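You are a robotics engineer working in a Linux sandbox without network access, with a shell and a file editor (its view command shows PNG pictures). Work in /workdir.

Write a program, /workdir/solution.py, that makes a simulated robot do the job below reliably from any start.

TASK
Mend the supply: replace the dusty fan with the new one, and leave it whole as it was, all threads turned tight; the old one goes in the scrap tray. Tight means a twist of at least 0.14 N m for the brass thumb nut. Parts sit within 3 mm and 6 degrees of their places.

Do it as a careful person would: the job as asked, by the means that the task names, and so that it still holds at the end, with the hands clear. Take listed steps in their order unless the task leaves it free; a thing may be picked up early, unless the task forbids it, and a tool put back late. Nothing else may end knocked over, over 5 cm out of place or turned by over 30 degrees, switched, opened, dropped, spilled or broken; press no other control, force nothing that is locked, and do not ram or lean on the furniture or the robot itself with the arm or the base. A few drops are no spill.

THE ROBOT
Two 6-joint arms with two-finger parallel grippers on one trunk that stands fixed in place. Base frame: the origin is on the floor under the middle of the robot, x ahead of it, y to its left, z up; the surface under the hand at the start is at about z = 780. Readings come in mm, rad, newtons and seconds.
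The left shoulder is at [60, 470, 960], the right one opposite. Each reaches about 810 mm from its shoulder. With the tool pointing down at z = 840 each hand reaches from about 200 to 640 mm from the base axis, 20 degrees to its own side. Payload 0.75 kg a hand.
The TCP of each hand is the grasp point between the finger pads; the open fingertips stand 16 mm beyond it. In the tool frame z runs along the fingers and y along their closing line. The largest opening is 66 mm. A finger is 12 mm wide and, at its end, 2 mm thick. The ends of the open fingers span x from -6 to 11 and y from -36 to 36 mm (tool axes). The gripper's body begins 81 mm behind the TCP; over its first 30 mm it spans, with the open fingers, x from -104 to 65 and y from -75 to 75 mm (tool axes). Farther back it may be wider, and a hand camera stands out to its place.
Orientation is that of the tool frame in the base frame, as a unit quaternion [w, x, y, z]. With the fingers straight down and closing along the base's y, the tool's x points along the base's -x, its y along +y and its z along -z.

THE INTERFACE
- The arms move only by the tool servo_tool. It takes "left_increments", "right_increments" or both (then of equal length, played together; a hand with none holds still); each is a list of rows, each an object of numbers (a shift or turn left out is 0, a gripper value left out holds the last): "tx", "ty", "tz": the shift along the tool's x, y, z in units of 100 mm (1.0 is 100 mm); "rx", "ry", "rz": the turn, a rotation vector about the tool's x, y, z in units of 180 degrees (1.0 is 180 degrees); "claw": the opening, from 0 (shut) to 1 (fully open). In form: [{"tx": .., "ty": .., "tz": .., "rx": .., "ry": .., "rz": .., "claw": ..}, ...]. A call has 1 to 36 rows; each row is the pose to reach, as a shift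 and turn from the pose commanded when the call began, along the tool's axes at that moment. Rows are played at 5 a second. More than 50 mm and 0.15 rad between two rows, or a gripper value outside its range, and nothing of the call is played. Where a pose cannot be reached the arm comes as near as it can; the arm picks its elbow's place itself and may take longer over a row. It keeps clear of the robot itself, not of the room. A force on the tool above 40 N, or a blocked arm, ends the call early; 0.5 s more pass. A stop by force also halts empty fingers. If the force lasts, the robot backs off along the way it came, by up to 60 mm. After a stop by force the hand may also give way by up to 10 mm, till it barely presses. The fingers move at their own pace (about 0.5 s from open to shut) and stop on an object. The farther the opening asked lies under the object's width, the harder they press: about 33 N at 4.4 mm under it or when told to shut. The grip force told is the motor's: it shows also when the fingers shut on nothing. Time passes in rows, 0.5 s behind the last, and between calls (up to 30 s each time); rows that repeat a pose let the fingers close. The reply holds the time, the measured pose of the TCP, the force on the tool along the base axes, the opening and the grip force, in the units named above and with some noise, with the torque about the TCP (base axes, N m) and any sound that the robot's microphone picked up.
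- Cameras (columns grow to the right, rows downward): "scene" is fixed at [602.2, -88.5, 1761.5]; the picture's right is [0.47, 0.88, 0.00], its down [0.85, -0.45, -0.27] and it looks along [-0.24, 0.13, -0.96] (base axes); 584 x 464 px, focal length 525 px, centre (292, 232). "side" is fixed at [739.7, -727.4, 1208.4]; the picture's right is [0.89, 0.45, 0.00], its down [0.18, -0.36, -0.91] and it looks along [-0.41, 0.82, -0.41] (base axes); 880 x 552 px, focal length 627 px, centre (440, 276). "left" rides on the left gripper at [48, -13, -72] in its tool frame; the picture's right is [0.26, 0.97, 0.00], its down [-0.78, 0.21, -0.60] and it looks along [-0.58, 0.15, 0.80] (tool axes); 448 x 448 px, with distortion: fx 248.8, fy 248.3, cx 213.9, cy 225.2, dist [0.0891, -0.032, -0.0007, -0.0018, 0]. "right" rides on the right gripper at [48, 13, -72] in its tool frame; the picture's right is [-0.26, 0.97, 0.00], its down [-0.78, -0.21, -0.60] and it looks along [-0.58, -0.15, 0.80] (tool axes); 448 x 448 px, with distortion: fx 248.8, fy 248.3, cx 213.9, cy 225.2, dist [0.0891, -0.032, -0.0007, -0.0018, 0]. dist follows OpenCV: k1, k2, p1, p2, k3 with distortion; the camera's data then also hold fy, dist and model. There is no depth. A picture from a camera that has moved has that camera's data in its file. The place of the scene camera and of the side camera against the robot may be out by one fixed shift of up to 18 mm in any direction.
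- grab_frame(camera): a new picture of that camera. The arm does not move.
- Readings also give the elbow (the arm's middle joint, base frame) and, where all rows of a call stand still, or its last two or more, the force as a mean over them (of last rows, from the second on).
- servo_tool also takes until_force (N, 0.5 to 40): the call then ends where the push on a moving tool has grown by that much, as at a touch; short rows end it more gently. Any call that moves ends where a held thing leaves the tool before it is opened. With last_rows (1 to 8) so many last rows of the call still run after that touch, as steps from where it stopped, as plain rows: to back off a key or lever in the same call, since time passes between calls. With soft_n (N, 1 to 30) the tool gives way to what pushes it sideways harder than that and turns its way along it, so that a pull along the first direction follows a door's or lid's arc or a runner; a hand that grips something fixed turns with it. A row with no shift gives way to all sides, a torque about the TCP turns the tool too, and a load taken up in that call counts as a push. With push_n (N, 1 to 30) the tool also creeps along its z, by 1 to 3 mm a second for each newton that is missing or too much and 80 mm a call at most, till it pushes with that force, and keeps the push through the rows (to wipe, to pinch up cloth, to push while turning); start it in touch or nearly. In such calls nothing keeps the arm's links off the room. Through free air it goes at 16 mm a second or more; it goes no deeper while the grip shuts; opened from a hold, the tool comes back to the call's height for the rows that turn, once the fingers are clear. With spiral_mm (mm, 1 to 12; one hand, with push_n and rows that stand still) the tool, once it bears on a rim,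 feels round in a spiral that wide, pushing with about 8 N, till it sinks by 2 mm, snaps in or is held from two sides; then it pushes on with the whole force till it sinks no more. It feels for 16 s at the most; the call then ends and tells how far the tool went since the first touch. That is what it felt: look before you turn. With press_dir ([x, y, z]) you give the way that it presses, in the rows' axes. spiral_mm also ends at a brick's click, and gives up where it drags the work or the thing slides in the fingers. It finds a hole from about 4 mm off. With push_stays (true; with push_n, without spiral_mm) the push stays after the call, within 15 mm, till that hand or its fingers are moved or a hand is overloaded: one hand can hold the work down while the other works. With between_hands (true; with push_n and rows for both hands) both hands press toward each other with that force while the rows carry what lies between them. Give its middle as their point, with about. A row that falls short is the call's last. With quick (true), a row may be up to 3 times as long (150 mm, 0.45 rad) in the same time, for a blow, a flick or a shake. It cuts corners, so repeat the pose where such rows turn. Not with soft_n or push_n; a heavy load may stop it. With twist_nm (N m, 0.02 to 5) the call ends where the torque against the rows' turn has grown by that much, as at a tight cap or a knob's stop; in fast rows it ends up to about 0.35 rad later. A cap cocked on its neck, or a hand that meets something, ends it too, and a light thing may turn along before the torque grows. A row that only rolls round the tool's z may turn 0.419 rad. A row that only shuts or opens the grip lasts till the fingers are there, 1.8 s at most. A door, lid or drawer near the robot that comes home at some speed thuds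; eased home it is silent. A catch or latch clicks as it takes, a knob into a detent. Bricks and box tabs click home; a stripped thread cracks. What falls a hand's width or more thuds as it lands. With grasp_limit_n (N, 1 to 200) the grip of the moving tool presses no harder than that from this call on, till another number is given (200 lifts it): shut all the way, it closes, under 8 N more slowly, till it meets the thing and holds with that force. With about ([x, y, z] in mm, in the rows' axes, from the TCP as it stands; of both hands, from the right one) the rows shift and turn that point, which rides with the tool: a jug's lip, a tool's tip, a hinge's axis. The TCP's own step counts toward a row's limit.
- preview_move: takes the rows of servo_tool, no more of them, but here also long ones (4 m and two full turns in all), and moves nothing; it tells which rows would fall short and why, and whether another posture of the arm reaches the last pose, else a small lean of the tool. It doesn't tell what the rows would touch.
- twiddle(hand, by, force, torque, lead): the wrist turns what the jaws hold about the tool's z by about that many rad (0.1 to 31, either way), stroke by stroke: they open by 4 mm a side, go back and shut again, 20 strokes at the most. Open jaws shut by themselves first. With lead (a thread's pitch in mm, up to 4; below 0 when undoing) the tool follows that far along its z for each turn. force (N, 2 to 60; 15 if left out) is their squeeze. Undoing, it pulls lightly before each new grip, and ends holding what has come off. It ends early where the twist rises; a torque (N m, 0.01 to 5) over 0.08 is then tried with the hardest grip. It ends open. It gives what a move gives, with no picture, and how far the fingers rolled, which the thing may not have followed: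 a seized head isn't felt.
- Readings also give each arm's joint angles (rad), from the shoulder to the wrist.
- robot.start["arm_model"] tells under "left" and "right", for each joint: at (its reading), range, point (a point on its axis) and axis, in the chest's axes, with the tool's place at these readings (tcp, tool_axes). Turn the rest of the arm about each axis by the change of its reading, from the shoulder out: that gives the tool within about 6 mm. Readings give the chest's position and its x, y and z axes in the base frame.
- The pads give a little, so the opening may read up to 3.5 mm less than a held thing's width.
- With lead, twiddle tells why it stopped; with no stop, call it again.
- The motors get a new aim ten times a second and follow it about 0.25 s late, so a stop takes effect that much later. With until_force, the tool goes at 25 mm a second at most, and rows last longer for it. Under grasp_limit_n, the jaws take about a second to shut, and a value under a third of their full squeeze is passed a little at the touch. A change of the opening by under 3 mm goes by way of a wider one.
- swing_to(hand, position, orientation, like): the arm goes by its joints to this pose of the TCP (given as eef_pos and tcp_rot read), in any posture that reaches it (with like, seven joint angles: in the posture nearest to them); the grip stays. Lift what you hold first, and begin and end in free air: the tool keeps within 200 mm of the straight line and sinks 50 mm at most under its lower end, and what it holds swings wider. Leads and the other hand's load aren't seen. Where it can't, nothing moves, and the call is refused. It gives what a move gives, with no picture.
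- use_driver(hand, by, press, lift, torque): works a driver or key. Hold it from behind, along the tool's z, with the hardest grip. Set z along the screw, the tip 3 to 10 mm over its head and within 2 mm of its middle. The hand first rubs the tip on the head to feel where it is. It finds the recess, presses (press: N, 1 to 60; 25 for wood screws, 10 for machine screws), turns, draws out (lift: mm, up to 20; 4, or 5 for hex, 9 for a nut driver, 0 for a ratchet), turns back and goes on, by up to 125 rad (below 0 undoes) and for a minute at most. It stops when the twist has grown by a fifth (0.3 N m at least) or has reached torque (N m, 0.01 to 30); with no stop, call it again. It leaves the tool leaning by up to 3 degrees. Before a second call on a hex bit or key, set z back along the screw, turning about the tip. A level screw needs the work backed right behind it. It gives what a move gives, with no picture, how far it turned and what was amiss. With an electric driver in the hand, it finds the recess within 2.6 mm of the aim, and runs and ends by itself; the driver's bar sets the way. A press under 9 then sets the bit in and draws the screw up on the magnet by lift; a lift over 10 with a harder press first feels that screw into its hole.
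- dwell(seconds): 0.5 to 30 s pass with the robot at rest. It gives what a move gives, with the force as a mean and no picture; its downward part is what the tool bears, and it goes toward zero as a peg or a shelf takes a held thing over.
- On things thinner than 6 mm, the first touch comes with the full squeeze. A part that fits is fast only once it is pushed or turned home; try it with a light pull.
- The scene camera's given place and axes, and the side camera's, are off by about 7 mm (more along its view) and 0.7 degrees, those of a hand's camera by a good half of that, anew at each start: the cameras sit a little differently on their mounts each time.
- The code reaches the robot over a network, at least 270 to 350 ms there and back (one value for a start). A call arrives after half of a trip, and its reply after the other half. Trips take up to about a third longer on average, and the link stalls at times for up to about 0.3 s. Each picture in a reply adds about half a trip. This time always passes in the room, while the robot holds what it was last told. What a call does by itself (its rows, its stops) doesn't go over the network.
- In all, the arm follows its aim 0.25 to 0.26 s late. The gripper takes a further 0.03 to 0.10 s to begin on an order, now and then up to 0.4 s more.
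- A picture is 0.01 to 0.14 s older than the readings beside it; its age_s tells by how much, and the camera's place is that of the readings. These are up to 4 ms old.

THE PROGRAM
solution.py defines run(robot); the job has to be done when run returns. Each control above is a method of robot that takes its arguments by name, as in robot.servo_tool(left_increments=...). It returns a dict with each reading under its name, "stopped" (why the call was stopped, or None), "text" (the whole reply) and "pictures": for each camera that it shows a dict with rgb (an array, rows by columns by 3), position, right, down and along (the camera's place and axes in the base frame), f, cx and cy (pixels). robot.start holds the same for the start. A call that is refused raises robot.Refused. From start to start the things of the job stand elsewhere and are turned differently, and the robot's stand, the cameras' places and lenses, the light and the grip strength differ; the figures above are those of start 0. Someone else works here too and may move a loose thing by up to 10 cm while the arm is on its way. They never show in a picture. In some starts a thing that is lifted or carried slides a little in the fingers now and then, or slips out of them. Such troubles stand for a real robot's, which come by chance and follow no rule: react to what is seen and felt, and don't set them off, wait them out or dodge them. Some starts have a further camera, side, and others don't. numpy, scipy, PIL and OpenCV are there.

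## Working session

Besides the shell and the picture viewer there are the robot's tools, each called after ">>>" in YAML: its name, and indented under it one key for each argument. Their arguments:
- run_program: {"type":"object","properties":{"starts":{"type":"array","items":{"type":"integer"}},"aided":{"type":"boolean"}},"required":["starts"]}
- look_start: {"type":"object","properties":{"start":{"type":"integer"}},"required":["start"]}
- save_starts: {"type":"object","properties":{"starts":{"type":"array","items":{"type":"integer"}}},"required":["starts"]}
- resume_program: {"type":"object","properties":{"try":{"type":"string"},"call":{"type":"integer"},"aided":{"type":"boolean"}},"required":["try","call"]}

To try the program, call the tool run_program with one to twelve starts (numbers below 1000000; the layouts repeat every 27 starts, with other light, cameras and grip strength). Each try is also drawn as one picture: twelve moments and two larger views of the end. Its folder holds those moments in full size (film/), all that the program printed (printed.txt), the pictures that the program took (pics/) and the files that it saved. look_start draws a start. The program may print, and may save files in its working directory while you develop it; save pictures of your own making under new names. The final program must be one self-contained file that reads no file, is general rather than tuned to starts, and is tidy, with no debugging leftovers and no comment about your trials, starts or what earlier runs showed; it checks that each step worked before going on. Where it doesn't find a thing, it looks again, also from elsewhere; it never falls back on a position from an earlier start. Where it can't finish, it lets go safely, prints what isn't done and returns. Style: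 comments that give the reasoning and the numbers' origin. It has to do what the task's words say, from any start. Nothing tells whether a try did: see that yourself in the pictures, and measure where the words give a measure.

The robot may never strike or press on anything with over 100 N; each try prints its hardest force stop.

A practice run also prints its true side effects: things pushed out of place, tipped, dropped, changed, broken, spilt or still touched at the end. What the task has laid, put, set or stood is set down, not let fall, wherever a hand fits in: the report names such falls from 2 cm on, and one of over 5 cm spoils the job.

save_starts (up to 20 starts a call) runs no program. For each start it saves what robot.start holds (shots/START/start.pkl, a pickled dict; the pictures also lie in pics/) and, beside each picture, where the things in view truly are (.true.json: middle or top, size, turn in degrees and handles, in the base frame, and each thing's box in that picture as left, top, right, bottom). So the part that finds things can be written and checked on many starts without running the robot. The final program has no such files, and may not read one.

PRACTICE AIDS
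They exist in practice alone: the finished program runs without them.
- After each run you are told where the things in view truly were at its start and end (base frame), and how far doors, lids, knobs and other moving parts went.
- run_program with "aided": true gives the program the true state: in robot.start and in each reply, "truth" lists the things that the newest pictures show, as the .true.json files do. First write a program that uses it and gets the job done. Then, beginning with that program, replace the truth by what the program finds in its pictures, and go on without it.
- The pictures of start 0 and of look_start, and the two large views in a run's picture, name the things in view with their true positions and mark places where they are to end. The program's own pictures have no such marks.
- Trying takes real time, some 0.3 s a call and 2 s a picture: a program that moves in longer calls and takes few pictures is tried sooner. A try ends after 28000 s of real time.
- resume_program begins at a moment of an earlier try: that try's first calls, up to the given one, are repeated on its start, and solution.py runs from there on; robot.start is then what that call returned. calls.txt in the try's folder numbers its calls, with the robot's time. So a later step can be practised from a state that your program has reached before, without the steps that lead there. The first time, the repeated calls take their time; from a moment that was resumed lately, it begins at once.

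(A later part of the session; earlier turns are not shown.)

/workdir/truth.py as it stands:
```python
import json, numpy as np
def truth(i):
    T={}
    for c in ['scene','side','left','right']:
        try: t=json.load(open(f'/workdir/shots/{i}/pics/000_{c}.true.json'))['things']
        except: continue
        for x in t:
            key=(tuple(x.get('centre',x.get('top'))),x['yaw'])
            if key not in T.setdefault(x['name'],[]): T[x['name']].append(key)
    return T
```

```bash
cd /workdir && cat src/i_hands.py src/j_job.py exp/spy.py exp/e9.py
```

```text
# ---------------------------------------------------------------------------------------------
# Finding things, taking them and setting them down
# ---------------------------------------------------------------------------------------------

TRAVEL = TABLE_Z + 140      # a carried part then passes 25 mm over the nuts


def backed_off(T, distance):
    return T @ shift(0, 0, -distance)


class Hands:
    def __init__(self, robot):
        self.robot, latest = robot, dict(robot.start)
        self.arms = [Arm(robot, side, latest) for side in ("left", "right")]
        self.bench = self.supply = None
        self.label = None       # the old fan's print, as it lay on the supply

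    # --- moving about

    @staticmethod
    def rest_pose(arm):
        return flat(320, 0.95 * arm.chain.shoulder[1], 1010, 0) @ DOWN

    @staticmethod
    def rise(arm):
        if arm.tool[2, 3] < TRAVEL - 8:
            arm.raise_by(TRAVEL - arm.tool[2, 3], step=15)

    def park(self, arm):
        if norm(difference(self.rest_pose(arm), arm.tool)[:2]) > 40:
            self.rise(arm)
            arm.move(self.rest_pose(arm))

    def travel(self, arm, goal, gap=None):
        """Up, across and down to a pose, with the other arm out of the way."""
        self.park(self.arms[arm is self.arms[0]])
        self.rise(arm)
        arm.move(shift(0, 0, max(TRAVEL - goal[2, 3], 0)) @ goal, gap)
        if goal[2, 3] < TRAVEL - 3:
            arm.move(goal, step=18)

    @staticmethod
    def align(arm, look, goal, side, height, turn=3.0, tries=8):
        """Looks and corrects till the tool, or the part in it, is at goal() within these mm and
        degrees.  Gives whether it got there."""
        for attempt in range(tries + 1):
            look()
            carried = arm.hold if arm.held else np.eye(4)
            d = difference(goal(), arm.tool @ carried)
            coarse = norm(d[:3]) > 7 or (attempt < 2 and np.degrees(norm(d[3:5])) > 2.5)
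            if not coarse and norm(d[:2]) < side and abs(d[2]) < height and np.degrees(abs(d[5])) < turn:
                return True
            if attempt < tries and coarse:
                arm.move(goal() @ inv(carried), step=8)
            elif attempt < tries:
                arm.correct(0.85 * d, 0.7 * height)
        return False

    # --- looking

    def scene(self):
        for arm in self.arms:
            self.park(arm)
        return View(self.robot.grab_frame(camera="scene")["pictures"]["scene"])

    def see_supply(self, arm, doubt=8):
        """Takes the supply's place from a new picture, and gives that picture."""
        for doubt in (doubt, 2 * doubt + 20):
            view = arm.picture()
            fit = self.supply.fit(view, inv(arm.camera) @ self.supply.place, arm.in_front(), doubt)
            if fit.score >= 0.7:
                self.supply.place = arm.sees(fit.T @ shift(*SEAT), TABLE_Z + LID_HEIGHT) @ shift(*-SEAT)
                return view
        raise Trouble("the supply is not to be seen")

    def visit_supply(self, arm, gap=None):
        """Looks at the supply from above: from one side, from the other, and after a new overview."""
        for attempt in range(4):
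            views = sorted((self.supply.at((12, 0), 92 + 10 * attempt, yaw) for yaw in ACROSS),
                           key=lambda T: abs(roll_at(arm, T)))
            self.travel(arm, views[attempt % 2], gap)
            try:
                return self.see_supply(arm, 45)
            except Trouble:
                place = supply_in_scene(self.scene()) if attempt == 1 else None
                self.supply.place = self.supply.place if place is None else shift(*self.bench.offset) @ place
        raise Trouble("the supply is not to be found")

    def fit_part(self, arm, view, part, place, doubt, turn=15):
        """A part near this place, in the camera's frame; None if the picture does not show it."""
        sigma = (30, 30, 2.5, 0.3, 0.3, 0.01) if part.kind.round else (30, 30, 6, 2, 2, 10)
        others = [other.place[:3, 3] for other in self.bench.loose([part, self.bench.tray])]
        for fit in part.kind.fits(view, inv(arm.camera) @ place, view.mask(arm.in_front()), doubt, sigma, turn):
            seen = (arm.camera @ fit.T)[:3, 3]
            if fit.score >= 0.72 and (part.kind is TRAY or all(norm(seen - other) > 18 for other in others)):
                return fit.T @ self.right_way_round(view, fit.T) if part.kind is NEW_FAN else fit.T
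        return None

    def right_way_round(self, view, T):
        """The quarter turn that makes the new fan's label read as the old one's did.  The seat has
        contacts on one side, so the fan has to go on that way round."""
        turns = [flat(0, 0, 0, yaw) for yaw in QUARTERS]
        likeness = [np.sum(self.label * label_print(view, T @ turn)) for turn in turns]
        second, best = np.sort(likeness)[-2:]
        return turns[np.argmax(likeness)] if best > second + 0.1 else np.eye(4)

    def see_part(self, arm, part, doubts=(8, 30)):
        """Takes a lying part's place from a new picture."""
        view = arm.picture()
        for doubt in doubts:
            T = self.fit_part(arm, view, part, part.place, doubt, 15 if doubt < 60 else 180 / max(part.kind.symmetry, 1))
            if T is not None:
                part.place = arm.sees(T, part.place[2, 3])
                return view
        raise Trouble(f"the {part.kind.name} is not to be seen")

    def find(self, arm, part, hover):
        """Looks for a part from a pose over its last place, and then from elsewhere."""
        self.travel(arm, hover, None if arm.held else FULL_GAP)
        try:
            return self.see_part(arm, part, (45, 125))
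        except Trouble:
            pass
        finder = {NEW_FAN: new_fan_in_scene, TRAY: tray_in_scene}.get(part.kind)
        place = finder(self.scene()) if finder else None
        if place is not None:
            part.place = shift(*self.bench.offset) @ place
        middle = part.place
        for far, bearing in [(0, 0)] + [(far, yaw) for far in (70, 150) for yaw in QUARTERS]:
            near = flat(*middle[:3, 3], bearing) @ shift(far, 0, 0)
            part.place = flat(*near[:3, 3], yaw_of(middle))
            looker = arm if arm.held else max(self.arms, key=lambda a: a.chain.slack(near @ DOWN) + 60 * (a is arm))
            above = flat(*near[:2, 3], TRAVEL + 25, bearing) @ DOWN
            if looker.chain.slack(above) > -130:
                self.travel(looker, above, None if looker.held else FULL_GAP)
                try:
                    return self.see_part(looker, part, (100,))
                except Trouble:
                    pass
        part.place = middle
        raise Trouble(f"the {part.kind.name} is not to be found")

    @staticmethod
    def see_held(arm, view):
        """Measures how the part sits in the jaws.  The pads leave it free to slide along them and
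        to pivot about their closing line."""
        kind = arm.held.kind
        sigma = (3, 0.5, 1.5, 0.7, 3, 0.01) if kind.round else (3, 3, 3, 3, 3, 2)
        for fit in kind.fits(view, arm.mount @ arm.hold, view.mask(arm.fingers()), 10, sigma, 4):
            if fit.score >= 0.65:
                arm.hold = inv(arm.mount) @ fit.T
                return

    # --- carrying

    def fetch(self, part, plan):
        """Takes a lying part by the route that plan() gives once the part has been seen."""
        route = plan()
        for attempt in range(3):
            arm = route.arm if route else max(self.arms, key=lambda a: a.chain.slack(part.place @ DOWN))
            G = route.grasp if route else grasp(part.kind, 0)
            self.find(arm, part, backed_off(part.place @ G, 115))
            route = plan()
            if route and route.arm is arm:
                break
        if not route:
            raise Trouble(f"no hand can get at the {part.kind.name}")
        arm, G = route.arm, route.grasp
        self.travel(arm, backed_off(part.place @ G, 65), FULL_GAP)
        self.see_part(arm, part, (20, 125))
        route = plan()
        if not route or route.arm is not arm:
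            raise Trouble(f"the {part.kind.name} lies otherwise than it seemed")
        G = route.grasp
        if norm(difference(backed_off(part.place @ G, 65), arm.tool) / [20, 20, 20, 0.3, 0.3, 0.3]) > 1:
            self.travel(arm, backed_off(part.place @ G, 65))
            self.see_part(arm, part)
        self.close_in(arm, part, lambda: part.place, G, lambda: self.see_part(arm, part))
        arm.raise_by(45, step=8)
        part.place = None
        return route

    def close_in(self, arm, part, place, G, look):
        """Lowers the open jaws round a part in two stages, and grips it."""
        for distance, step in ((28, 12), (4, 7)):
            arm.move(backed_off(place() @ G, distance), part.kind.opening, step)
            look() if distance > 10 else None
        self.align(arm, look, lambda: place() @ G, 1.2 if part.kind.round else 2.0, 1.3)
        arm.grip(part, place())

    def set_down(self, arm, goal, gap):
        """Lowers the held part on to a level place till it is borne, and lets go of it."""
        part = arm.held
        self.travel(arm, shift(0, 0, 45) @ goal @ inv(arm.hold))
        self.see_held(arm, arm.picture())
        arm.move(shift(0, 0, 10) @ goal @ inv(arm.hold), step=7)
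        if not arm.touch_down(35):
            raise Trouble(f"nothing bears the {part.kind.name}")
        lying = arm.tool @ arm.hold
        arm.error[2] += goal[2, 3] - lying[2, 3]
        part.place = flat(*lying[:2, 3], goal[2, 3], yaw_of(lying))
        arm.let_go(gap)
        arm.raise_by(40, step=10)
        self.see_part(arm, part)

    def lay_aside(self, arm, taker, quarters=QUARTERS):
        part = arm.held
        route = self.bench.onto_table(part, arm.tool @ arm.hold, [Route(arm, inv(arm.hold), None, 0)], taker, quarters)
        if route is None:
            raise Trouble(f"there is no free place for the {part.kind.name}")
        self.set_down(arm, route.goal, part.kind.opening)

# ---------------------------------------------------------------------------------------------
# The job
# ---------------------------------------------------------------------------------------------

STROKE = 2.8            # a stroke rolls the wrist from minus to plus this, of its 3.05 rad
NUT_SEATED, NUT_FREE = 27.0, 31.0
NUT_GRIP = 18.5         # the TCP over a nut's underside


class Job(Hands):
    def __init__(self, robot):
        super().__init__(robot)
        self.worker = None      # the arm that works at the supply
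        self.scrapped, self.tight = False, set()

    # --- getting ready

    def survey(self):
        for arm in self.arms:
            arm.calibrate(View(self.robot.start["pictures"][arm.side]))
            arm.swing(self.rest_pose(arm))
        for _ in range(3):
            view = self.scene()
            places = [finder(view) for finder in (supply_in_scene, tray_in_scene, new_fan_in_scene)]
            if all(place is not None for place in places):
                break
        else:
            raise Trouble("the supply, the tray and the new fan are not all to be seen")
        self.bench = Bench(*places, bare_table(view))
        self.supply = self.bench.supply
        self.worker = max(self.arms, key=self.nut_slack)
        self.visit_supply(self.worker, FULL_GAP)
        self.bench.offset[:2] = (self.supply.place - places[0])[:2, 3]
        for part in self.bench.loose():
            part.place = shift(*self.bench.offset) @ part.place

    def nut_slack(self, arm):
        return min(arm.chain.slack(arm.as_read(self.supply.at(stud, 58))) for stud in STUDS)

    def draw_near(self):
        """Slides the supply, by a nut, till the hand can stand upright over both nuts."""
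        arm = self.worker
        if self.nut_slack(arm) < 4:
            way = unit((arm.chain.shoulder - self.supply.place[:3, 3]) * [1, 1, 0])
            way *= min(18 - self.nut_slack(arm), 28)
            stud = max((0, 1), key=lambda i: apply(self.supply.place, STUDS[i]) @ way)
            self.round_nut(stud, NUT_SEATED, 0)
            arm.set_gap(0)
            arm.move(shift(*way) @ arm.tool, step=3)
            arm.let_go(NUT.opening)
            self.supply.place = shift(*way) @ self.supply.place
            self.visit_supply(arm)

    # --- nuts

    def over_stud(self, stud, z):
        """The tool upright over a stud, turned as it is now."""
        return self.worker.in_line(self.supply.at(STUDS[stud], z)) @ DOWN

    def centre_on_nut(self, stud, z):
        arm = self.worker
        if not self.align(arm, lambda: self.see_supply(arm), lambda: self.over_stud(stud, z + NUT_GRIP + 0.5), 1.2, 1.8):
            if norm(difference(self.over_stud(stud, z + NUT_GRIP), arm.tool)[:3]) > 3:
                raise Trouble("the hand does not settle round the nut")

    def round_nut(self, stud, z, roll):
        """Brings the open jaws down round a nut on its stud, with the wrist at this roll."""
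        arm = self.worker
        self.travel(arm, self.over_stud(stud, 88))
        arm.roll_to(roll, arm.resting, NUT.opening)
        self.see_supply(arm, 20)
        arm.move(self.over_stud(stud, z + 40), step=10)
        self.see_supply(arm)
        arm.move(self.over_stud(stud, z + NUT_GRIP + 2), step=7)
        self.centre_on_nut(stud, z)

    def take_off_nut(self, stud):
        arm, nut = self.worker, self.bench.nuts[stud]
        self.visit_supply(arm)
        self.round_nut(stud, NUT_SEATED, STROKE)
        for count in range(1, 13):
            z = min(NUT_SEATED + 0.62 * count, NUT_FREE)
            # Only breaking the nut loose needs the hard grip; the light one drags the supply less.
            arm.roll_to(-STROKE, arm.resting, 0 if count == 1 or count >= 7 else 17)
            if count >= 7 and self.nut_comes_off(nut, stud):
                return self.lay_aside(arm, arm)
            arm.roll_to(STROKE, arm.aim, NUT.opening)
            self.centre_on_nut(stud, z)
        raise Trouble("a nut does not come off")

    def nut_comes_off(self, nut, stud):
        arm = self.worker
        self.see_supply(arm)
        arm.grip(nut, self.supply.place @ shift(*STUDS[stud][:2], NUT_FREE))
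        start = arm.read
        arm.raise_by(10, step=2.5, may_stop=True)
        if self.held_on_lid()[2, 3] > NUT_FREE + 4.5:
            self.supply.nuts.discard(stud)
            return True
        arm.tap(arm.read[2, 3] - start[2, 3])
        arm.let_go(NUT.opening)
        return False

    def put_on_nut(self, stud):
        arm, bench = self.worker, self.bench
        nut = min((nut for nut in bench.nuts if nut.place is not None),
                  key=lambda nut: norm(nut.place[:3, 3] - self.supply.place[:3, 3]))
        self.make_ready(nut, STUDS[stud], 0, QUARTERS)
        self.visit_supply(arm)
        self.travel(arm, self.over_stud(stud, 88))
        arm.roll_to(-STROKE, arm.resting, None)
        self.thread_on(STUDS[stud], lambda z: arm.in_line(self.supply.at(STUDS[stud], z)))
        self.supply.nuts.add(stud)
        self.screw_down(stud)

    def screw_down(self, stud):
        pass

    # --- fans and guard

    def held_on_lid(self):
        """Looks, and gives the held part's pose in the lid's frame."""
        arm = self.worker
        self.see_held(arm, self.see_supply(arm))
        return inv(self.supply.place) @ arm.tool @ arm.hold

    def seat(self, z):
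        return self.supply.place @ shift(SEAT[0], SEAT[1], z)

    def take_off(self, part):
        """Lifts the topmost part off the studs."""
        arm, floor = self.worker, self.supply.height - part.kind.height
        self.visit_supply(arm, FULL_GAP)
        G = min((grasp(part.kind, yaw) for yaw in ACROSS), key=lambda G: abs(roll_at(arm, self.seat(floor) @ G)))
        self.close_in(arm, part, lambda: self.seat(floor), G, lambda: self.see_supply(arm))
        self.supply.parts.pop()
        view = arm.picture()
        self.see_held(arm, view)
        if part.kind is OLD_FAN:
            self.label = label_print(view, arm.mount @ arm.hold)
        for z in np.linspace(floor, STUD_HEIGHT + 8, 4 if part.kind is OLD_FAN else 3)[1:]:
            arm.move(self.seat(z) @ inv(arm.hold), step=3)
            lifted = self.held_on_lid()[2, 3]
        if lifted < STUD_HEIGHT + 1:
            raise Trouble(f"the {part.kind.name} sticks on the studs")

    def take_off_guard(self):
        self.take_off(self.bench.guard)
        self.lay_aside(self.worker, self.worker, ACROSS)

    def scrap_old_fan(self):
        """Into the tray, by way of the table and with the other hand if need be."""
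        bench, fan = self.bench, self.bench.old_fan
        arm = self.worker
        if OLD_FAN in self.supply.parts:
            self.take_off(fan)
        for _ in range(5):
            taker = max(self.arms, key=lambda a: a.chain.slack(bench.tray.place @ DOWN))
            if fan.place is not None:
                def plan():
                    takes = list(bench.takes(fan, fan.place, self.arms, 40))
                    return bench.into_tray(takes) or bench.onto_table(fan, fan.place, takes, taker)
                arm = self.fetch(fan, plan).arm
            if self.drop_in_tray(arm):
                self.scrapped = True
                return
            self.lay_aside(arm, taker)
        raise Trouble("the old fan cannot be brought to the tray")

    def drop_in_tray(self, arm):
        """Lays the held fan in the tray; gives False if this grasp does not reach there."""
        for look in (True, True, False):
            route = self.bench.into_tray([Route(arm, inv(arm.hold), None, 0)])
            if route is None:
                return False
            if look:
                self.find(arm, self.bench.tray, shift(0, 0, 95) @ route.goal @ route.grasp)
        self.set_down(arm, route.goal, 59)
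        return True

    def make_ready(self, part, point, most_lean, quarters):
        """Gets a part into the worker's hand, upright; out of its reach, by way of the table."""
        bench, direct = self.bench, []

        def plan():
            direct[:] = [bench.onto_supply(part, bench.takes(part, part.place, [self.worker], most_lean, quarters), point)]
            return direct[0] or bench.onto_table(part, part.place, bench.takes(part, part.place, self.arms, 40),
                                                 self.worker, quarters)
        for _ in range(5):
            arm = self.fetch(part, plan).arm
            if direct[0]:
                return
            self.lay_aside(arm, self.worker, quarters)
        raise Trouble(f"the {part.kind.name} cannot be brought to the supply")

    def thread_on(self, point, place):
        """Gets the studs' tips into the held part; place(z) is its pose in line with them."""
        arm = self.worker
        holes = np.zeros((1, 3)) if arm.held.kind.round else STUDS - SEAT
        self.travel(arm, place(STUD_HEIGHT + 22) @ inv(arm.hold))
        self.held_on_lid()
        arm.move(place(STUD_HEIGHT + 6) @ inv(arm.hold), step=7)
        for offset in [(0, 0, 0)] * 2 + [(np.cos(a), np.sin(a), 0) for a in np.arange(6) * 2.1 * np.pi / 3]:
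            def goal():
                # The shoulder, which does the lowering, also draws the tool in a little.
                slope = arm.chain.forward(arm.joints)[1][:3, 1]
                over = max((arm.tool @ arm.hold - place(STUD_HEIGHT))[2, 3], 0)
                return shift(*(offset + over * slope / slope[2] * [1, 1, 0])) @ place(STUD_HEIGHT + 3)
            self.align(arm, self.held_on_lid, goal, 0.55, 1.6, 1.0)
            for _ in range(2):
                arm.tap((arm.tool @ arm.hold - place(NUT_FREE))[2, 3])
                miss = apply(self.held_on_lid(), holes) - holes - point
                if miss[:, 2].max() < STUD_HEIGHT - 2:
                    break
            if miss[:, 2].max() < STUD_HEIGHT - 2 and np.linalg.norm(miss[:, :2], axis=1).max() < 1.8:
                return
            arm.tap(miss[:, 2].min() - STUD_HEIGHT - 4)
        raise Trouble(f"the {arm.held.kind.name} does not go on the studs")

    def mount(self, part):
        arm, floor = self.worker, self.supply.height
        self.make_ready(part, SEAT, 8, ACROSS)
        self.travel(arm, self.seat(75) @ inv(arm.hold))
        self.see_held(arm, self.see_supply(arm, 45))
        self.thread_on(SEAT, self.seat)
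        for z in np.linspace(NUT_FREE, floor + 4, 4 if part.kind is NEW_FAN else 2)[1:]:
            arm.move(self.seat(z) @ inv(arm.hold), step=3, may_stop=True)
            self.held_on_lid()
        arm.touch_down(15)
        self.held_on_lid()
        arm.let_go(FULL_GAP)
        self.supply.parts.append(part.kind)
        arm.raise_by(28, step=8)
        T = self.fit_part(arm, self.see_supply(arm), part, self.seat(floor), 8)
        miss = None if T is None else small(inv(self.seat(floor)) @ arm.camera @ T)
        if miss is None or norm(miss[:3]) > 2.5 or np.degrees(norm(miss[3:])) > 5:
            raise Trouble(f"the {part.kind.name} does not sit in its place")

    def steps(self):
        yield self.survey
        yield self.draw_near
        yield lambda: self.take_off_nut(0)
        yield lambda: self.take_off_nut(1)
        yield self.take_off_guard
        yield self.scrap_old_fan
        yield lambda: self.mount(self.bench.new_fan)
        yield lambda: self.mount(self.bench.guard)
        yield lambda: self.put_on_nut(0)
        yield lambda: self.put_on_nut(1)

import pickle,traceback,time,sys
np.set_printoptions(precision=2,suppress=True,linewidth=200)
def deg(v): return np.r_[v[:3],np.degrees(v[3:])]
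LOG=[]; DEPTH=[0]; STATE={}
class Spy:
    def __init__(s,robot): s._r=robot; s.start=robot.start; s.Refused=robot.Refused; s.n=0; s.t=0; s.seen={}; STATE['robot']=s
    def __getattr__(s,name):
        def f(**kw):
            r=getattr(s._r,name)(**kw); s.n+=1; s.t=r.get('time_s',s.t)
            q=dict(r); q['pictures']={c:{k:v for k,v in p.items() if k!='rgb'} for c,p in (r.get('pictures') or {}).items()}
            LOG.append(dict(n=s.n,name=name,kw=kw,r=q))
            e=extra(r)
            if name!='grab_frame' and (e or r.get('stopped')): say('!!',name,e)
            return r
        return f
def say(*a): r=STATE['robot']; print(f'{r.n:4d} {r.t:6.1f}','  '*DEPTH[0],*a)
def extra(r): return [l for l in r['text'].split('\n') if l and not any(l.startswith(k) for k in ('time_s','left_','right_','chest','left joints','right joints'))]
def tr(*names):
    for l in LOG[::-1]:
        if l['name']=='grab_frame': return [(t['name'][-5:],t.get('centre'),t['yaw'],t.get('tilt')) for t in l['r'].get('truth',[]) if any(n in t['name'] for n in names) and 'centre' in t]
def name_of(x):
    if isinstance(x,Arm): return x.side[0].upper()
    if isinstance(x,Part): return x.kind.name
    if isinstance(x,np.ndarray) and x.shape==(4,4): return str(x[:3,3].round(1))
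    if isinstance(x,(int,float,np.floating)): return f'{x:.1f}'
    return ''
def trace(cls,name,after=None,enter=True):
    raw=cls.__dict__[name]; static=isinstance(raw,staticmethod); f=raw.__func__ if static else raw
    def g(*a,**k):
        if enter: say(name,*[name_of(x) for x in a]); DEPTH[0]+=1
        try: out=f(*a,**k)
        except Trouble as e: say('xx',name,e); raise
        finally: DEPTH[0]-=enter
        if after: after(out,*a)
        return out
    setattr(cls,name,staticmethod(g) if static else g)
def keep(**k):
    for l in LOG[::-1]:
        if l['name']=='grab_frame': l.setdefault('fits',[]).append(k); return
def saw_supply(out,job,arm,*a):
    P=inv(job.supply.place)@arm.tool; f=STATE['lid']
    keep(kind='lid',T=f.T,mount=arm.mount,gap=arm.gap,parts=[p.name for p in job.supply.parts],nuts=set(job.supply.nuts),hold=arm.hold if arm.held else None,held=arm.held.kind.name if arm.held else None,score=f.score)
    say(f'lid {f.score:.2f} tcp',P[:3,3].round(1),f'tilt {tilt_of(P@DOWN):.1f} at',job.supply.place[:2,3].round(0),f'{np.degrees(yaw_of(job.supply.place)):.0f}','err',deg(arm.error)[2:5].round(1))
def saw_part(out,job,arm,part,*a):
    f=STATE['part']; keep(kind=part.kind.name,T=f.T,mount=arm.mount,gap=arm.gap,score=f.score)
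    say(f'part {part.kind.name} {f.score:.2f} at',part.place[:3,3].round(1),f'{np.degrees(yaw_of(part.place)):.0f} tcp',(inv(part.place)@arm.tool)[:3,3].round(1),'err',deg(arm.error)[2:5].round(1),tr(part.kind.name))
def saw_held(out,arm,view):
    f=STATE['part']; keep(kind='held '+arm.held.kind.name,T=f.T,mount=arm.mount,gap=arm.gap,score=f.score)
    say(f'held {f.score:.2f}',arm.hold[:3,3].round(1),'axis',np.degrees(arm.hold[:2,2]).round(1),'gap',arm.gap)
_fits=Kind.fits
def fits(*a,**k):
    for f in _fits(*a,**k): STATE['part']=f; yield f
Kind.fits=fits
_round=Hands.right_way_round
def rwr(self,view,T):
    say('label',np.array([np.sum(self.label*label_print(view,T@flat(0,0,0,y))) for y in QUARTERS])); return _round(self,view,T)
Hands.right_way_round=rwr
trace(Supply,'fit',lambda out,*a:STATE.update(lid=out),False)
trace(Hands,'see_supply',saw_supply,False); trace(Hands,'see_part',saw_part,False); trace(Hands,'see_held',saw_held,False)
trace(Hands,'align',lambda out,*a:say('aligned',out),False)
trace(Arm,'tap',lambda out,arm,down:say(f'tap {down:.1f} -> {out:.1f}'),False)
trace(Arm,'correct',lambda out,arm,d,*a:say('correct',deg(d/.85).round(1)),False)
trace(Arm,'move',lambda out,arm,goal,*a:say('move',arm.side[0],goal[:3,3].round(0),'miss',deg(difference(arm.tool,goal)).round(1),f'slack {arm.chain.slack(arm.read):.0f}'),False)
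trace(Arm,'roll_to',lambda out,arm,*a:say(f'rolled {arm.roll:.2f} gap {arm.gap} M',arm.reading('ft_torque')),False)
trace(Arm,'grip',lambda out,arm,*a:say('gripped',arm.gap,arm.reading('grip_force'),arm.hold[:3,3].round(1)),False)
trace(Job,'held_on_lid',lambda P,*a:say('on lid',P[:3,3].round(2),'rot',np.degrees(rotvec(flat(0,0,0,0)@P)).round(1) if not a[0].worker.held.kind.round else np.degrees(P[:2,2]).round(1),tr(a[0].worker.held.kind.name)),False)
for n in ('fetch','find','set_down','lay_aside','visit_supply','close_in'): trace(Hands,n)
for n in Job.__dict__:
    if n in ('survey','draw_near','round_nut','take_off_nut','nut_comes_off','put_on_nut','screw_down','take_off','scrap_old_fan','drop_in_tray','make_ready','thread_on','mount','tighten','recover','seat_part'): trace(Job,n)
def spied(main):
    def run(robot):
        try: main(Spy(robot))
        except Exception: traceback.print_exc(file=sys.stdout)
        finally:
            pickle.dump(LOG,open('log.pkl','wb')); say('END'); print('\n'*40)
    return run
def main(robot):
    j=Job(robot); j.survey(); j.draw_near(); a=j.worker
    def peek(): robot.grab_frame(camera=a.side); return tr('nut','supply')
    def lag(): return round((a.aims[5]-a.joints[5])*a.roll_sign*1000)
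    def line(tag,t=False): say(tag,f'roll {a.roll:.3f} lag {lag()} Mz',a.reading('ft_torque')[2],'Fz',a.reading('contact_force')[2],'gap',a.gap,a.reading('grip_force'),peek() if t else '')
    j.round_nut(0,NUT_SEATED,0.5); line('start',1)
    a.roll_to(-0.5,a.resting,0); line('loose',1)
    A=a.bearing; a.play([A]*2); r0=a.roll
    for k in range(1,35):
        a.play([A@flat(0,0,0,.05*k)]*3); line('step',k%2==0 and k>12)
        if abs(a.gap-19)>4: break
    a.set_gap(32); j.centre_on_nut(0,NUT_SEATED)
    for twist,step in ((.06,.05),(.1,.05),(.14,.05),(.1,.15),(.2,.05)):
        a.roll_to(0.8,a.resting,32); j.centre_on_nut(0,NUT_SEATED); line('before',1)
        a.roll_to(-0.4,a.resting,0); line('loose',1)
        A=a.bearing; a.play([A]*2); n=min(36,int(1.8/step))
        stop=a.play([A@flat(0,0,0,step*k) for k in range(1,n+1)],twist_nm=twist); line(f'TWIST {twist} {step} {stop}',1)
        a.set_gap(32)
    j.round_nut(1,NUT_SEATED,0.5); a.roll_to(-0.3,a.resting,0); line('loose',1); a.set_gap(32); j.centre_on_nut(1,NUT_SEATED)
    r=a.call('twiddle',hand=a.side,by=2.0,force=30,torque=0.2,lead=0.7); a.aim=a.read; line('twiddle',1)
    j.rise(a); j.label=np.zeros((37,37)); fan=j.bench.new_fan
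    r=min(j.bench.takes(fan,fan.place,j.arms,40),key=lambda r:r.cost)
    j.fetch(fan,lambda:min(j.bench.takes(fan,fan.place,[r.arm],40),key=lambda r:r.cost,default=None)); j.lay_aside(r.arm,j.worker,ACROSS)
run=spied(main)
```

```bash
cd /workdir && cat src/b_edges.py src/c_models.py dev.py
```

```text
# ---------------------------------------------------------------------------------------------
# Pictures, and fitting the known edges of a thing to them
# ---------------------------------------------------------------------------------------------

class View:
    """One picture with its lens, and the camera's pose as the robot gives it."""

    def __init__(self, picture):
        self.rgb = np.asarray(picture["rgb"], np.float32) / 255
        self.height, self.width = self.rgb.shape[:2]
        self.f = np.array([picture["f"], picture.get("fy") or picture["f"]], float)
        self.centre = np.array([picture["cx"], picture["cy"]], float) - 0.5
        dist = picture.get("dist")
        self.dist = np.zeros(5) if dist is None else np.asarray(dist, float)
        u, _, vt = np.linalg.svd(np.stack([picture[k] for k in ("right", "down", "along")], 1))
        self.given = pose(u @ vt, picture["position"])

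    def project(self, points):
        """Pixels of points given in the camera's frame; far outside for what cannot be seen."""
        z = points[..., 2]
        x, y = points[..., 0] / np.maximum(z, 1), points[..., 1] / np.maximum(z, 1)
        k1, k2, p1, p2, k3 = self.dist
        r2 = np.minimum(x * x + y * y, 2.2)     # the lens formula folds back beyond the picture
        gain = 1 + r2 * (k1 + r2 * (k2 + r2 * k3))
        return self.centre + self.f * np.stack([x * gain + 2 * p1 * x * y + p2 * (r2 + 2 * x * x),
                                                y * gain + 2 * p2 * x * y + p1 * (r2 + 2 * y * y)], -1)

    def inside(self, pixels, margin=1.0):
        return np.all((pixels >= margin) & (pixels <= [self.width - 1 - margin, self.height - 1 - margin]), -1)

    def sample(self, pixels, image=None):
        """Colours at an array of pixels whose last axis is (column, row)."""
        image = self.rgb if image is None else image
        grid = np.clip(pixels, -1e4, 1e4).astype(np.float32).reshape(pixels.shape[0], -1, 2)
        values = cv2.remap(image, grid, None, cv2.INTER_LINEAR, borderMode=cv2.BORDER_REPLICATE)
        return values.reshape(pixels.shape[:-1] + image.shape[2:])

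    def mask(self, solids):
        """The pixels covered by convex solids, each given by points in the camera's frame."""
        covered = np.zeros((self.height, self.width), np.uint8)
        for points in solids:
            hull = cv2.convexHull(np.clip(self.project(points), -3000, 3000).round().astype(np.int32))
            cv2.fillConvexPoly(covered, hull, 1)
        return covered


# How the colour changes across an edge, towards its normal, as weights of red, green and blue.
ANY = np.zeros(3)
LIGHTER = np.ones(3) / np.sqrt(3)
BLUER = unit([-1, 0, 1])
REDDER = unit([0.5, -1, 0])


class Edges:
    """Points on a thing's edges, each with the edge's direction, its normal and its contrast."""

    def __init__(self):
        self.points, self.along, self.across, self.contrast = (np.zeros((0, 3)) for _ in range(4))
        self.group = np.zeros(0, "U8")

    def add(self, group, points, along, across, contrast):
        for name, new in (("points", points), ("along", along), ("across", across), ("contrast", contrast)):
            setattr(self, name, np.vstack([getattr(self, name), np.broadcast_to(new, points.shape)]))
        self.group = np.append(self.group, [group] * len(points))
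        return self

    def line(self, group, a, b, across, contrast, step):
        a, b = np.asarray(a, float), np.asarray(b, float)
        count = max(1, round(norm(b - a) / step))
        part = (np.arange(count)[:, None] + 0.5) / count
        return self.add(group, a + part * (b - a), unit(b - a), across, contrast)

    def circle(self, group, centre, radius, contrast, count):
        angle = (np.arange(count) + 0.5) * 2 * np.pi / count
        out = np.stack([np.cos(angle), np.sin(angle), 0 * angle], 1)
        return self.add(group, centre + radius * out, np.cross([0, 0, 1], out), out, contrast)

    def rectangle(self, group, centre, half_x, half_y, contrast, step, corner=0.0):
        x, y = np.eye(3)[:2]
        for out, along, far, half in ((x, y, half_x, half_y), (y, x, half_y, half_x)):
            for side in (-1, 1):
                middle = centre + side * far * out
                self.line(group, middle - (half - corner) * along, middle + (half - corner) * along,
                          side * out, contrast, step)
        return self

    def where(self, keep):
        part = Edges()
        for name in vars(part):
            setattr(part, name, getattr(self, name)[keep])
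        return part

    def joined(self, other, T, group):
        """These edges with those of another thing that lies at T."""
        R = T[:3, :3].T
        return self.where(slice(None)).add(group, apply(T, other.points), other.along @ R, other.across @ R,
                                           other.contrast)

    def in_picture(self, view, T):
        """Pixels and unit normals in the picture, for the thing at T in the camera's frame."""
        points = apply(T, self.points)
        pixels = view.project(points)
        along = unit(view.project(points + 0.1 * self.along @ T[:3, :3].T) - pixels)
        across = view.project(points + 0.1 * self.across @ T[:3, :3].T) - pixels
        normals = along[:, ::-1] * [1, -1]
        return pixels, normals * np.where(np.sum(normals * across, 1) < 0, -1, 1)[:, None]

    def visible(self, view, T, hidden=None):
        pixels = view.project(apply(T, self.points))
        keep = view.inside(pixels, 3)
        if hidden is not None:
            keep &= view.sample(pixels, hidden.astype(np.float32)) < 0.01
        return self.where(keep)


def edge_strength(view, edges, pixels, normals, offsets):
    """How well the picture shows each edge, at some offsets (px) along the edge's normal."""
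    along = normals[:, ::-1] * [1, -1]
    grid = (pixels[:, None, None, None] + offsets[:, None, None, None] * normals[:, None, None, None]
            + np.array([-0.75, 0.75])[:, None, None] * normals[:, None, None, None]
            + np.array([-1.0, 0, 1])[:, None] * along[:, None, None, None])
    colours = view.sample(grid)
    step = colours[:, :, 1].mean(2) - colours[:, :, 0].mean(2)
    drift = colours[:, :, :, 2].mean(2) - colours[:, :, :, 0].mean(2)
    signed = np.einsum("nsc,nc->ns", step, edges.contrast)
    strength = np.where(edges.contrast.any(1)[:, None], signed, np.linalg.norm(step, axis=2))
    # An edge that runs across the expected one, such as the wood's grain, counts for less.
    return strength - 0.5 * np.linalg.norm(drift, axis=2), strength


def match_edges(view, edges, T, reach, least=0.02):
    """For each point the best edge within reach (px): its pixel, the normal, and if there is one."""
    pixels, normals = edges.in_picture(view, T)
    offsets = np.arange(-reach - 0.5, reach + 0.75, 0.5)
    quality, strength = edge_strength(view, edges, pixels, normals, offsets)
    before, middle, after = strength[:, :-2], strength[:, 1:-1], strength[:, 2:]
    peaks = (middle >= before) & (middle > after) & (quality[:, 1:-1] > least)
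    score = np.where(peaks, quality[:, 1:-1] / (1 + (offsets[1:-1] / reach) ** 2), 0)
    best = score.argmax(1)
    a, b, c = (v[np.arange(len(best)), best] for v in (before, middle, after))
    offset = offsets[1:-1][best] + 0.25 * (a - c) / np.minimum(a - 2 * b + c, -1e-6)
    return pixels + offset[:, None] * normals, normals, score.max(1) > 0


class Fit:
    """A fitted pose in the camera's frame, with what speaks for it."""

    def __init__(self, T, edges, agrees, spread):
        self.T, self.edges, self.agrees, self.spread = T, edges, agrees, spread
        self.count = int(agrees.sum())

    def share(self, *groups):
        """The part of the visible points (of these groups) that lie on an edge in the picture."""
        chosen = np.isin(self.edges.group, groups) if groups else np.ones(len(self.agrees), bool)
        return float(self.agrees[chosen].mean()) if chosen.sum() >= 4 else 0.0


def fit_edges(view, edges, T, sigma, hidden=None, reaches=(4, 3, 2, 1.5), prior=None):
    """Moves the pose T till the edges lie on those in the picture.

    sigma (six numbers, mm and degrees, in the thing's own axes) is how far the pose may be from
    the prior; it holds the directions that the visible edges leave open."""
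    prior = T if prior is None else prior
    weight = 1 / (np.asarray(sigma, float) * [1, 1, 1, np.pi / 180, np.pi / 180, np.pi / 180]) ** 2
    nudges = [from_small(v) for v in np.eye(6) * 1e-4]
    information = np.diag(weight)
    for reach in reaches:
        seen = edges.visible(view, T, hidden)
        if len(seen.points) < 8:
            return Fit(T, seen, np.zeros(len(seen.points), bool), np.linalg.inv(information))
        targets, normals, found = match_edges(view, seen, T, reach)

        def misses(candidate):
            return np.sum((view.project(apply(candidate, seen.points)) - targets) * normals, 1)

        for _ in range(4):
            miss = misses(T)
            slopes = np.stack([misses(T @ nudge) - miss for nudge in nudges], 1) / 1e-4
            # Neighbouring points share their errors, so each counts as good to 1 px only.
            trust = found / (1 + (miss / (0.3 * reach)) ** 2)
            information = slopes.T @ (trust[:, None] * slopes) + np.diag(weight)
            T = T @ from_small(-np.linalg.solve(information,
                                                slopes.T @ (trust * miss) + weight * small(inv(prior) @ T)))
    return Fit(T, seen, found & (np.abs(misses(T)) < 0.8), np.linalg.inv(information))


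class Chart:
    """A picture redrawn on a plane, for a coarse search: there a thing keeps its shape as it moves."""

    def __init__(self, view, plane, half, hidden=None):
        self.plane, self.eye = plane, inv(plane)[:3, 3]
        self.step = 1.4 * norm(self.eye) / view.f[0]        # mm for a cell, a little over a pixel
        self.middle = int(half / self.step)
        x, y = np.meshgrid(*[np.arange(-self.middle, self.middle + 1) * self.step] * 2)
        pixels = view.project(apply(plane, np.stack([x, y, 0 * x], -1)))
        self.rgb = view.sample(pixels, cv2.GaussianBlur(view.rgb, (0, 0), 0.7))
        self.seen = view.inside(pixels)
        if hidden is not None:
            self.seen &= view.sample(pixels, hidden.astype(np.float32)) < 0.01
        self.slopes = [cv2.Sobel(self.rgb, cv2.CV_32F, *d, scale=1 / 8) for d in ((1, 0), (0, 1))]
        self.votes = {}

    def cells(self, points):
        """Where points in the plane's frame appear in the chart (column, row)."""
        seen_at = self.eye + (points - self.eye) * (self.eye[2] / (self.eye[2] - points[..., 2:]))
        return seen_at[..., :2] / self.step + self.middle

    def votes_for(self, direction, contrast):
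        """From 0 to 1 for each cell: is there an edge with this normal (in 16ths of a turn) near by?"""
        key = (direction, *contrast)
        if key not in self.votes:
            c, s = np.float32([np.cos(direction * np.pi / 8), np.sin(direction * np.pi / 8)])
            across = c * self.slopes[0] + s * self.slopes[1]
            along = np.linalg.norm(s * self.slopes[0] - c * self.slopes[1], axis=2)
            strength = across @ contrast.astype(np.float32) if contrast.any() else np.linalg.norm(across, axis=2)
            votes = np.clip((strength - along) / (np.abs(strength) + 0.025), 0, 1) * self.seen
            self.votes[key] = (votes + cv2.dilate(votes, np.ones((3, 3)))) / 2
        return self.votes[key]

    def search(self, edges, poses, reach, count=1):
        """Slides the thing from each pose by up to reach (mm) in the plane; the best places first."""
        reach, found = int(reach / self.step), []
        for T in poses:
            local = inv(self.plane) @ T
            points = apply(local, edges.points)
            cells = self.cells(points)
            along, across = (self.cells(points + 0.1 * d @ local[:3, :3].T) - cells
                             for d in (edges.along, edges.across))
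            normals = along[:, ::-1] * [1, -1]
            normals *= np.sign(np.sum(normals * across, 1))[:, None]
            directions = np.round(np.arctan2(normals[:, 1], normals[:, 0]) * 8 / np.pi).astype(int) % 16
            total = np.zeros((2 * reach + 1,) * 2, np.float32)
            for (u, v), direction, contrast in zip(cells.round().astype(int), directions, edges.contrast):
                if reach <= min(u, v) and max(u, v) <= 2 * self.middle - reach:
                    total += self.votes_for(direction, contrast)[v - reach:v + reach + 1, u - reach:u + reach + 1]
            scale = self.step * (1 - points[:, 2].mean() / self.eye[2])
            for _ in range(count):
                v, u = np.unravel_index(total.argmax(), total.shape)
                found.append((total[v, u], self.plane @ shift((u - reach) * scale, (v - reach) * scale, 0) @ local))
                cv2.circle(total, (int(u), int(v)), 4, 0, -1)
        found.sort(key=lambda pair: -pair[0])
        distinct = []
        for _, T in found:
            if all(norm(T[:3, 3] - other[:3, 3]) > 4 * self.step for other in distinct):
                distinct.append(T)
        return distinct[:count]

# ---------------------------------------------------------------------------------------------
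# The things' shapes
# ---------------------------------------------------------------------------------------------

FULL_GAP = 66.0
TABLE_Z = 780.0
LID_HEIGHT = 50.0
LID_HALF = (75.0, 43.0)
SEAT = np.array([25.0, 0.0, 0.0])
STUDS = np.array([[5.0, -20.0, 0.0], [45.0, 20.0, 0.0]])
STUD_HEIGHT = 35.0
HALF = 25.0
FAN_HEIGHT, GUARD_HEIGHT, NUT_HEIGHT = 20.0, 7.0, 14.0
NUT_RADIUS = 10.0
TRAY_HALF, TRAY_HEIGHT, TRAY_FLOOR = (65.0, 55.0), 28.0, 4.0


def box(x0, x1, y0, y1, z0, z1):
    return np.array([(x, y, z) for x in (x0, x1) for y in (y0, y1) for z in (z0, z1)], float)


def drum(centre, radius, z0, z1):
    angle = np.arange(12) * np.pi / 6
    return np.array([(radius * np.cos(a), radius * np.sin(a), z) for a in angle for z in (z0, z1)]) + centre


LID_TINT = unit([-0.2, 0.1, 1])


def lid_edges():
    edges = Edges()
    for x in np.arange(-66, -23, 6):
        for side in (-1, 1):
            edges.line("slot", (x + side * 1.2, -26, 0), (x + side * 1.2, 26, 0), (side, 0, 0), LIGHTER, 6.5)
            edges.line("slot end", (x - 0.2, side * 28, 0), (x + 0.2, side * 28, 0), (0, side, 0), LIGHTER, 1)
    for x in (-69, 69):
        for y in (-37, 37):
            edges.circle("screw", (x, y, 0), 2.05, LIGHTER, 8)
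    return edges.rectangle("outline", np.array([0, 0, -1.1]), 74.15, 42.15, -LID_TINT, 2.5, corner=2)


LID = lid_edges()


def frame_edges(z, bore, tint):
    """What fans and guard share: a square top with a round opening and four corner holes."""
    edges = Edges().rectangle("outline", np.array([0, 0, z]), 24.85, 24.85, -tint, 2.5, corner=1.5)
    for x in (-20, 20):
        for y in (-20, 20):
            edges.circle("hole", (x, y, z), 2.4, LIGHTER, 10)
    return edges.circle("bore", (0, 0, z), bore, LIGHTER, 56)


def fan_edges(tint):
    return frame_edges(FAN_HEIGHT, 22.95, tint).circle("label", (0, 0, FAN_HEIGHT - 0.5), 10.5, -LIGHTER, 28)


def guard_edges():
    edges = frame_edges(GUARD_HEIGHT, 22.3, ANY)
    for radius in (11.5, 17.5):
        for side in (-1, 1):
            edges.circle("ring", (0, 0, GUARD_HEIGHT), radius + 0.85 * side, -side * LIGHTER, 32)
    edges = edges.where((edges.group == "outline") | (np.abs(edges.points[:, :2]).min(1) > 2.0))
    for along, across in (np.eye(3)[[0, 1]], np.eye(3)[[1, 0]]):
        for far in (-20.3, -14.5, -8.5, 8.5, 14.5, 20.3):
            for side in (-1, 1):
                middle = far * along + side * across + (0, 0, GUARD_HEIGHT)
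                edges.add("bar", middle[None], along, side * across, -LIGHTER)
    return edges


def nut_edges(eye):
    """The outline of a thumb nut's head, and its hole, as seen from the point eye."""
    near = unit([eye[0], eye[1], 0])
    top = Edges().circle("rim", (0, 0, NUT_HEIGHT - 0.4), 9.7, ANY, 64)
    low = Edges().circle("skirt", (0, 0, 4.0), 9.7, ANY, 64)
    edges = top.where(top.across @ near < 0.2).joined(low.where(low.across @ near > 0.3), np.eye(4), "skirt")
    return edges.circle("hole", (0, 0, NUT_HEIGHT), 2.1, ANY, 16)


def tray_edges(eye):
    """The tray's outline against the table: its foot where a wall faces the eye, else its rim."""
    rim, foot = (Edges().rectangle("outline", np.array([0, 0, z]), *TRAY_HALF, -REDDER, 5, corner=10)
                 for z in (TRAY_HEIGHT, 0))
    facing = np.sum((eye - rim.points) * rim.across, 1) > 0
    return rim.where(~facing).joined(foot.where(facing), np.eye(4), "outline")


OPENING = Edges().circle("top", (0, 0, 0), 22.0, LIGHTER, 56)


def finger_edges(gap):
    """The three edges that outline each fingertip, in the tool's frame."""
    edges = Edges()
    for side in (-1, 1):
        def point(x, y, z):
            return np.array([x, side * (gap / 2 + y), z])
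        edges.line("tip", point(7.3, 0.0, 15.4), point(-0.5, -0.15, 15.0), (0, 0, 1), LIGHTER, 0.8)
        edges.line("back", point(-2.17, 0.0, 12.95), point(-13.87, 3.2, -21.05), (-1, 0, 0), LIGHTER, 1.8)
        edges.line("front", point(8.74, 2.33, 13.2), point(14.79, 13.78, -14.8), (1, 0, 0), LIGHTER, 1.5)
    return edges


def finger_solids(gap):
    """Each finger as a convex solid, 1 mm too large, up to where it leaves the picture."""
    solids = []
    for side in (-1, 1):
        tip = box(-2.5, 9.3, -1, 2.6, 16, 16)
        root = box(-23, 22.5, 4.5, 28, -45, -45)
        solids.append((np.vstack([tip, root]) + [0, gap / 2, 0]) * [1, side, 1])
    return solids


def nominal_mount(side):
    """The hand camera in the tool's frame: 50 mm off the axis, 15 degrees round it, 72 mm back."""
    turn = rot((0, 0, np.radians(15 if side == "right" else -15)))
    return pose(turn @ [[0, -0.8, -0.6], [1, 0, 0], [0, -0.6, 0.8]], turn @ [50, 0, -72])

import glob,pickle,cv2,numpy as np,mont
from truth import truth
np.set_printoptions(precision=2,suppress=True,linewidth=200)
def load(upto='y'):
    src=''.join(open(f).read() for f in sorted(glob.glob('/workdir/src/*.py')) if f.split('/')[-1][0]<=upto)
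    g={}; exec(compile(src,'src','exec'),g); return g
globals().update({k:v for k,v in load().items() if not k.startswith('__')})
def start(i): return pickle.load(open(f'/workdir/shots/{i}/start.pkl','rb'))
def draw(view,fits,s=2,gamma=0.8,box=None):
    im=cv2.resize((255*view.rgb[:,:,::-1]**gamma).astype('u1'),None,fx=s,fy=s,interpolation=cv2.INTER_CUBIC)
    for f in fits:
        if f is None: continue
        for p,ok in zip(view.project(apply(f.T,f.edges.points)),f.agrees):
            cv2.circle(im,tuple((((p+.5)*s-.5)*16).round().astype(int)),14,(0,255,0) if ok else (0,0,255),-1,cv2.LINE_AA,4)
    if box: im=im[box[1]*s:box[3]*s,box[0]*s:box[2]*s]
    return im
def deg(v): return np.r_[v[:3],np.degrees(v[3:])]
def rectify(view,T,x0,x1,y0,y1,s=8,z=0,gamma=1):
    X,Y=np.meshgrid(np.arange(x0,x1,1/s),np.arange(y1,y0,-1/s))
    q=view.project(apply(T,np.stack([X,Y,0*X+z],-1))).astype('f4')
    im=cv2.remap((255*view.rgb[:,:,::-1]**gamma).astype('u1'),q,None,cv2.INTER_CUBIC)
    st=5 if s>=10 else 10
    for x in range(-200,201,st):
        cv2.line(im,(int((x-x0)*s),0),(int((x-x0)*s),10),(0,255,0)); cv2.putText(im,str(x),(int((x-x0)*s),22),0,.4,(0,255,0))
        cv2.line(im,(0,int((y1-x)*s)),(10,int((y1-x)*s)),(0,255,0)); cv2.putText(im,str(x),(12,int((y1-x)*s)),0,.4,(0,255,0))
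    return im
def log(run): return pickle.load(open(f'/workdir/runs/{run}/log.pkl','rb'))
def pic(L,n):
    l=[l for l in L if l['name']=='grab_frame' and l['n']>=n][0]
    return l,View(list(l['r']['pictures'].values())[0])
def show(run,ns,box=None,s=1,cols=3,gamma=0.8):
    L=log(run) if isinstance(run,str) else run; ims=[]
    for n in ns:
        l,v=pic(L,n); im=draw(v,[],s=s,gamma=gamma,box=box).copy(); cv2.putText(im,str(l['n']),(3,14),0,.5,(0,255,0)); ims.append(im)
    mont.mont(ims,'/workdir/v/m.png',cols,1)
```

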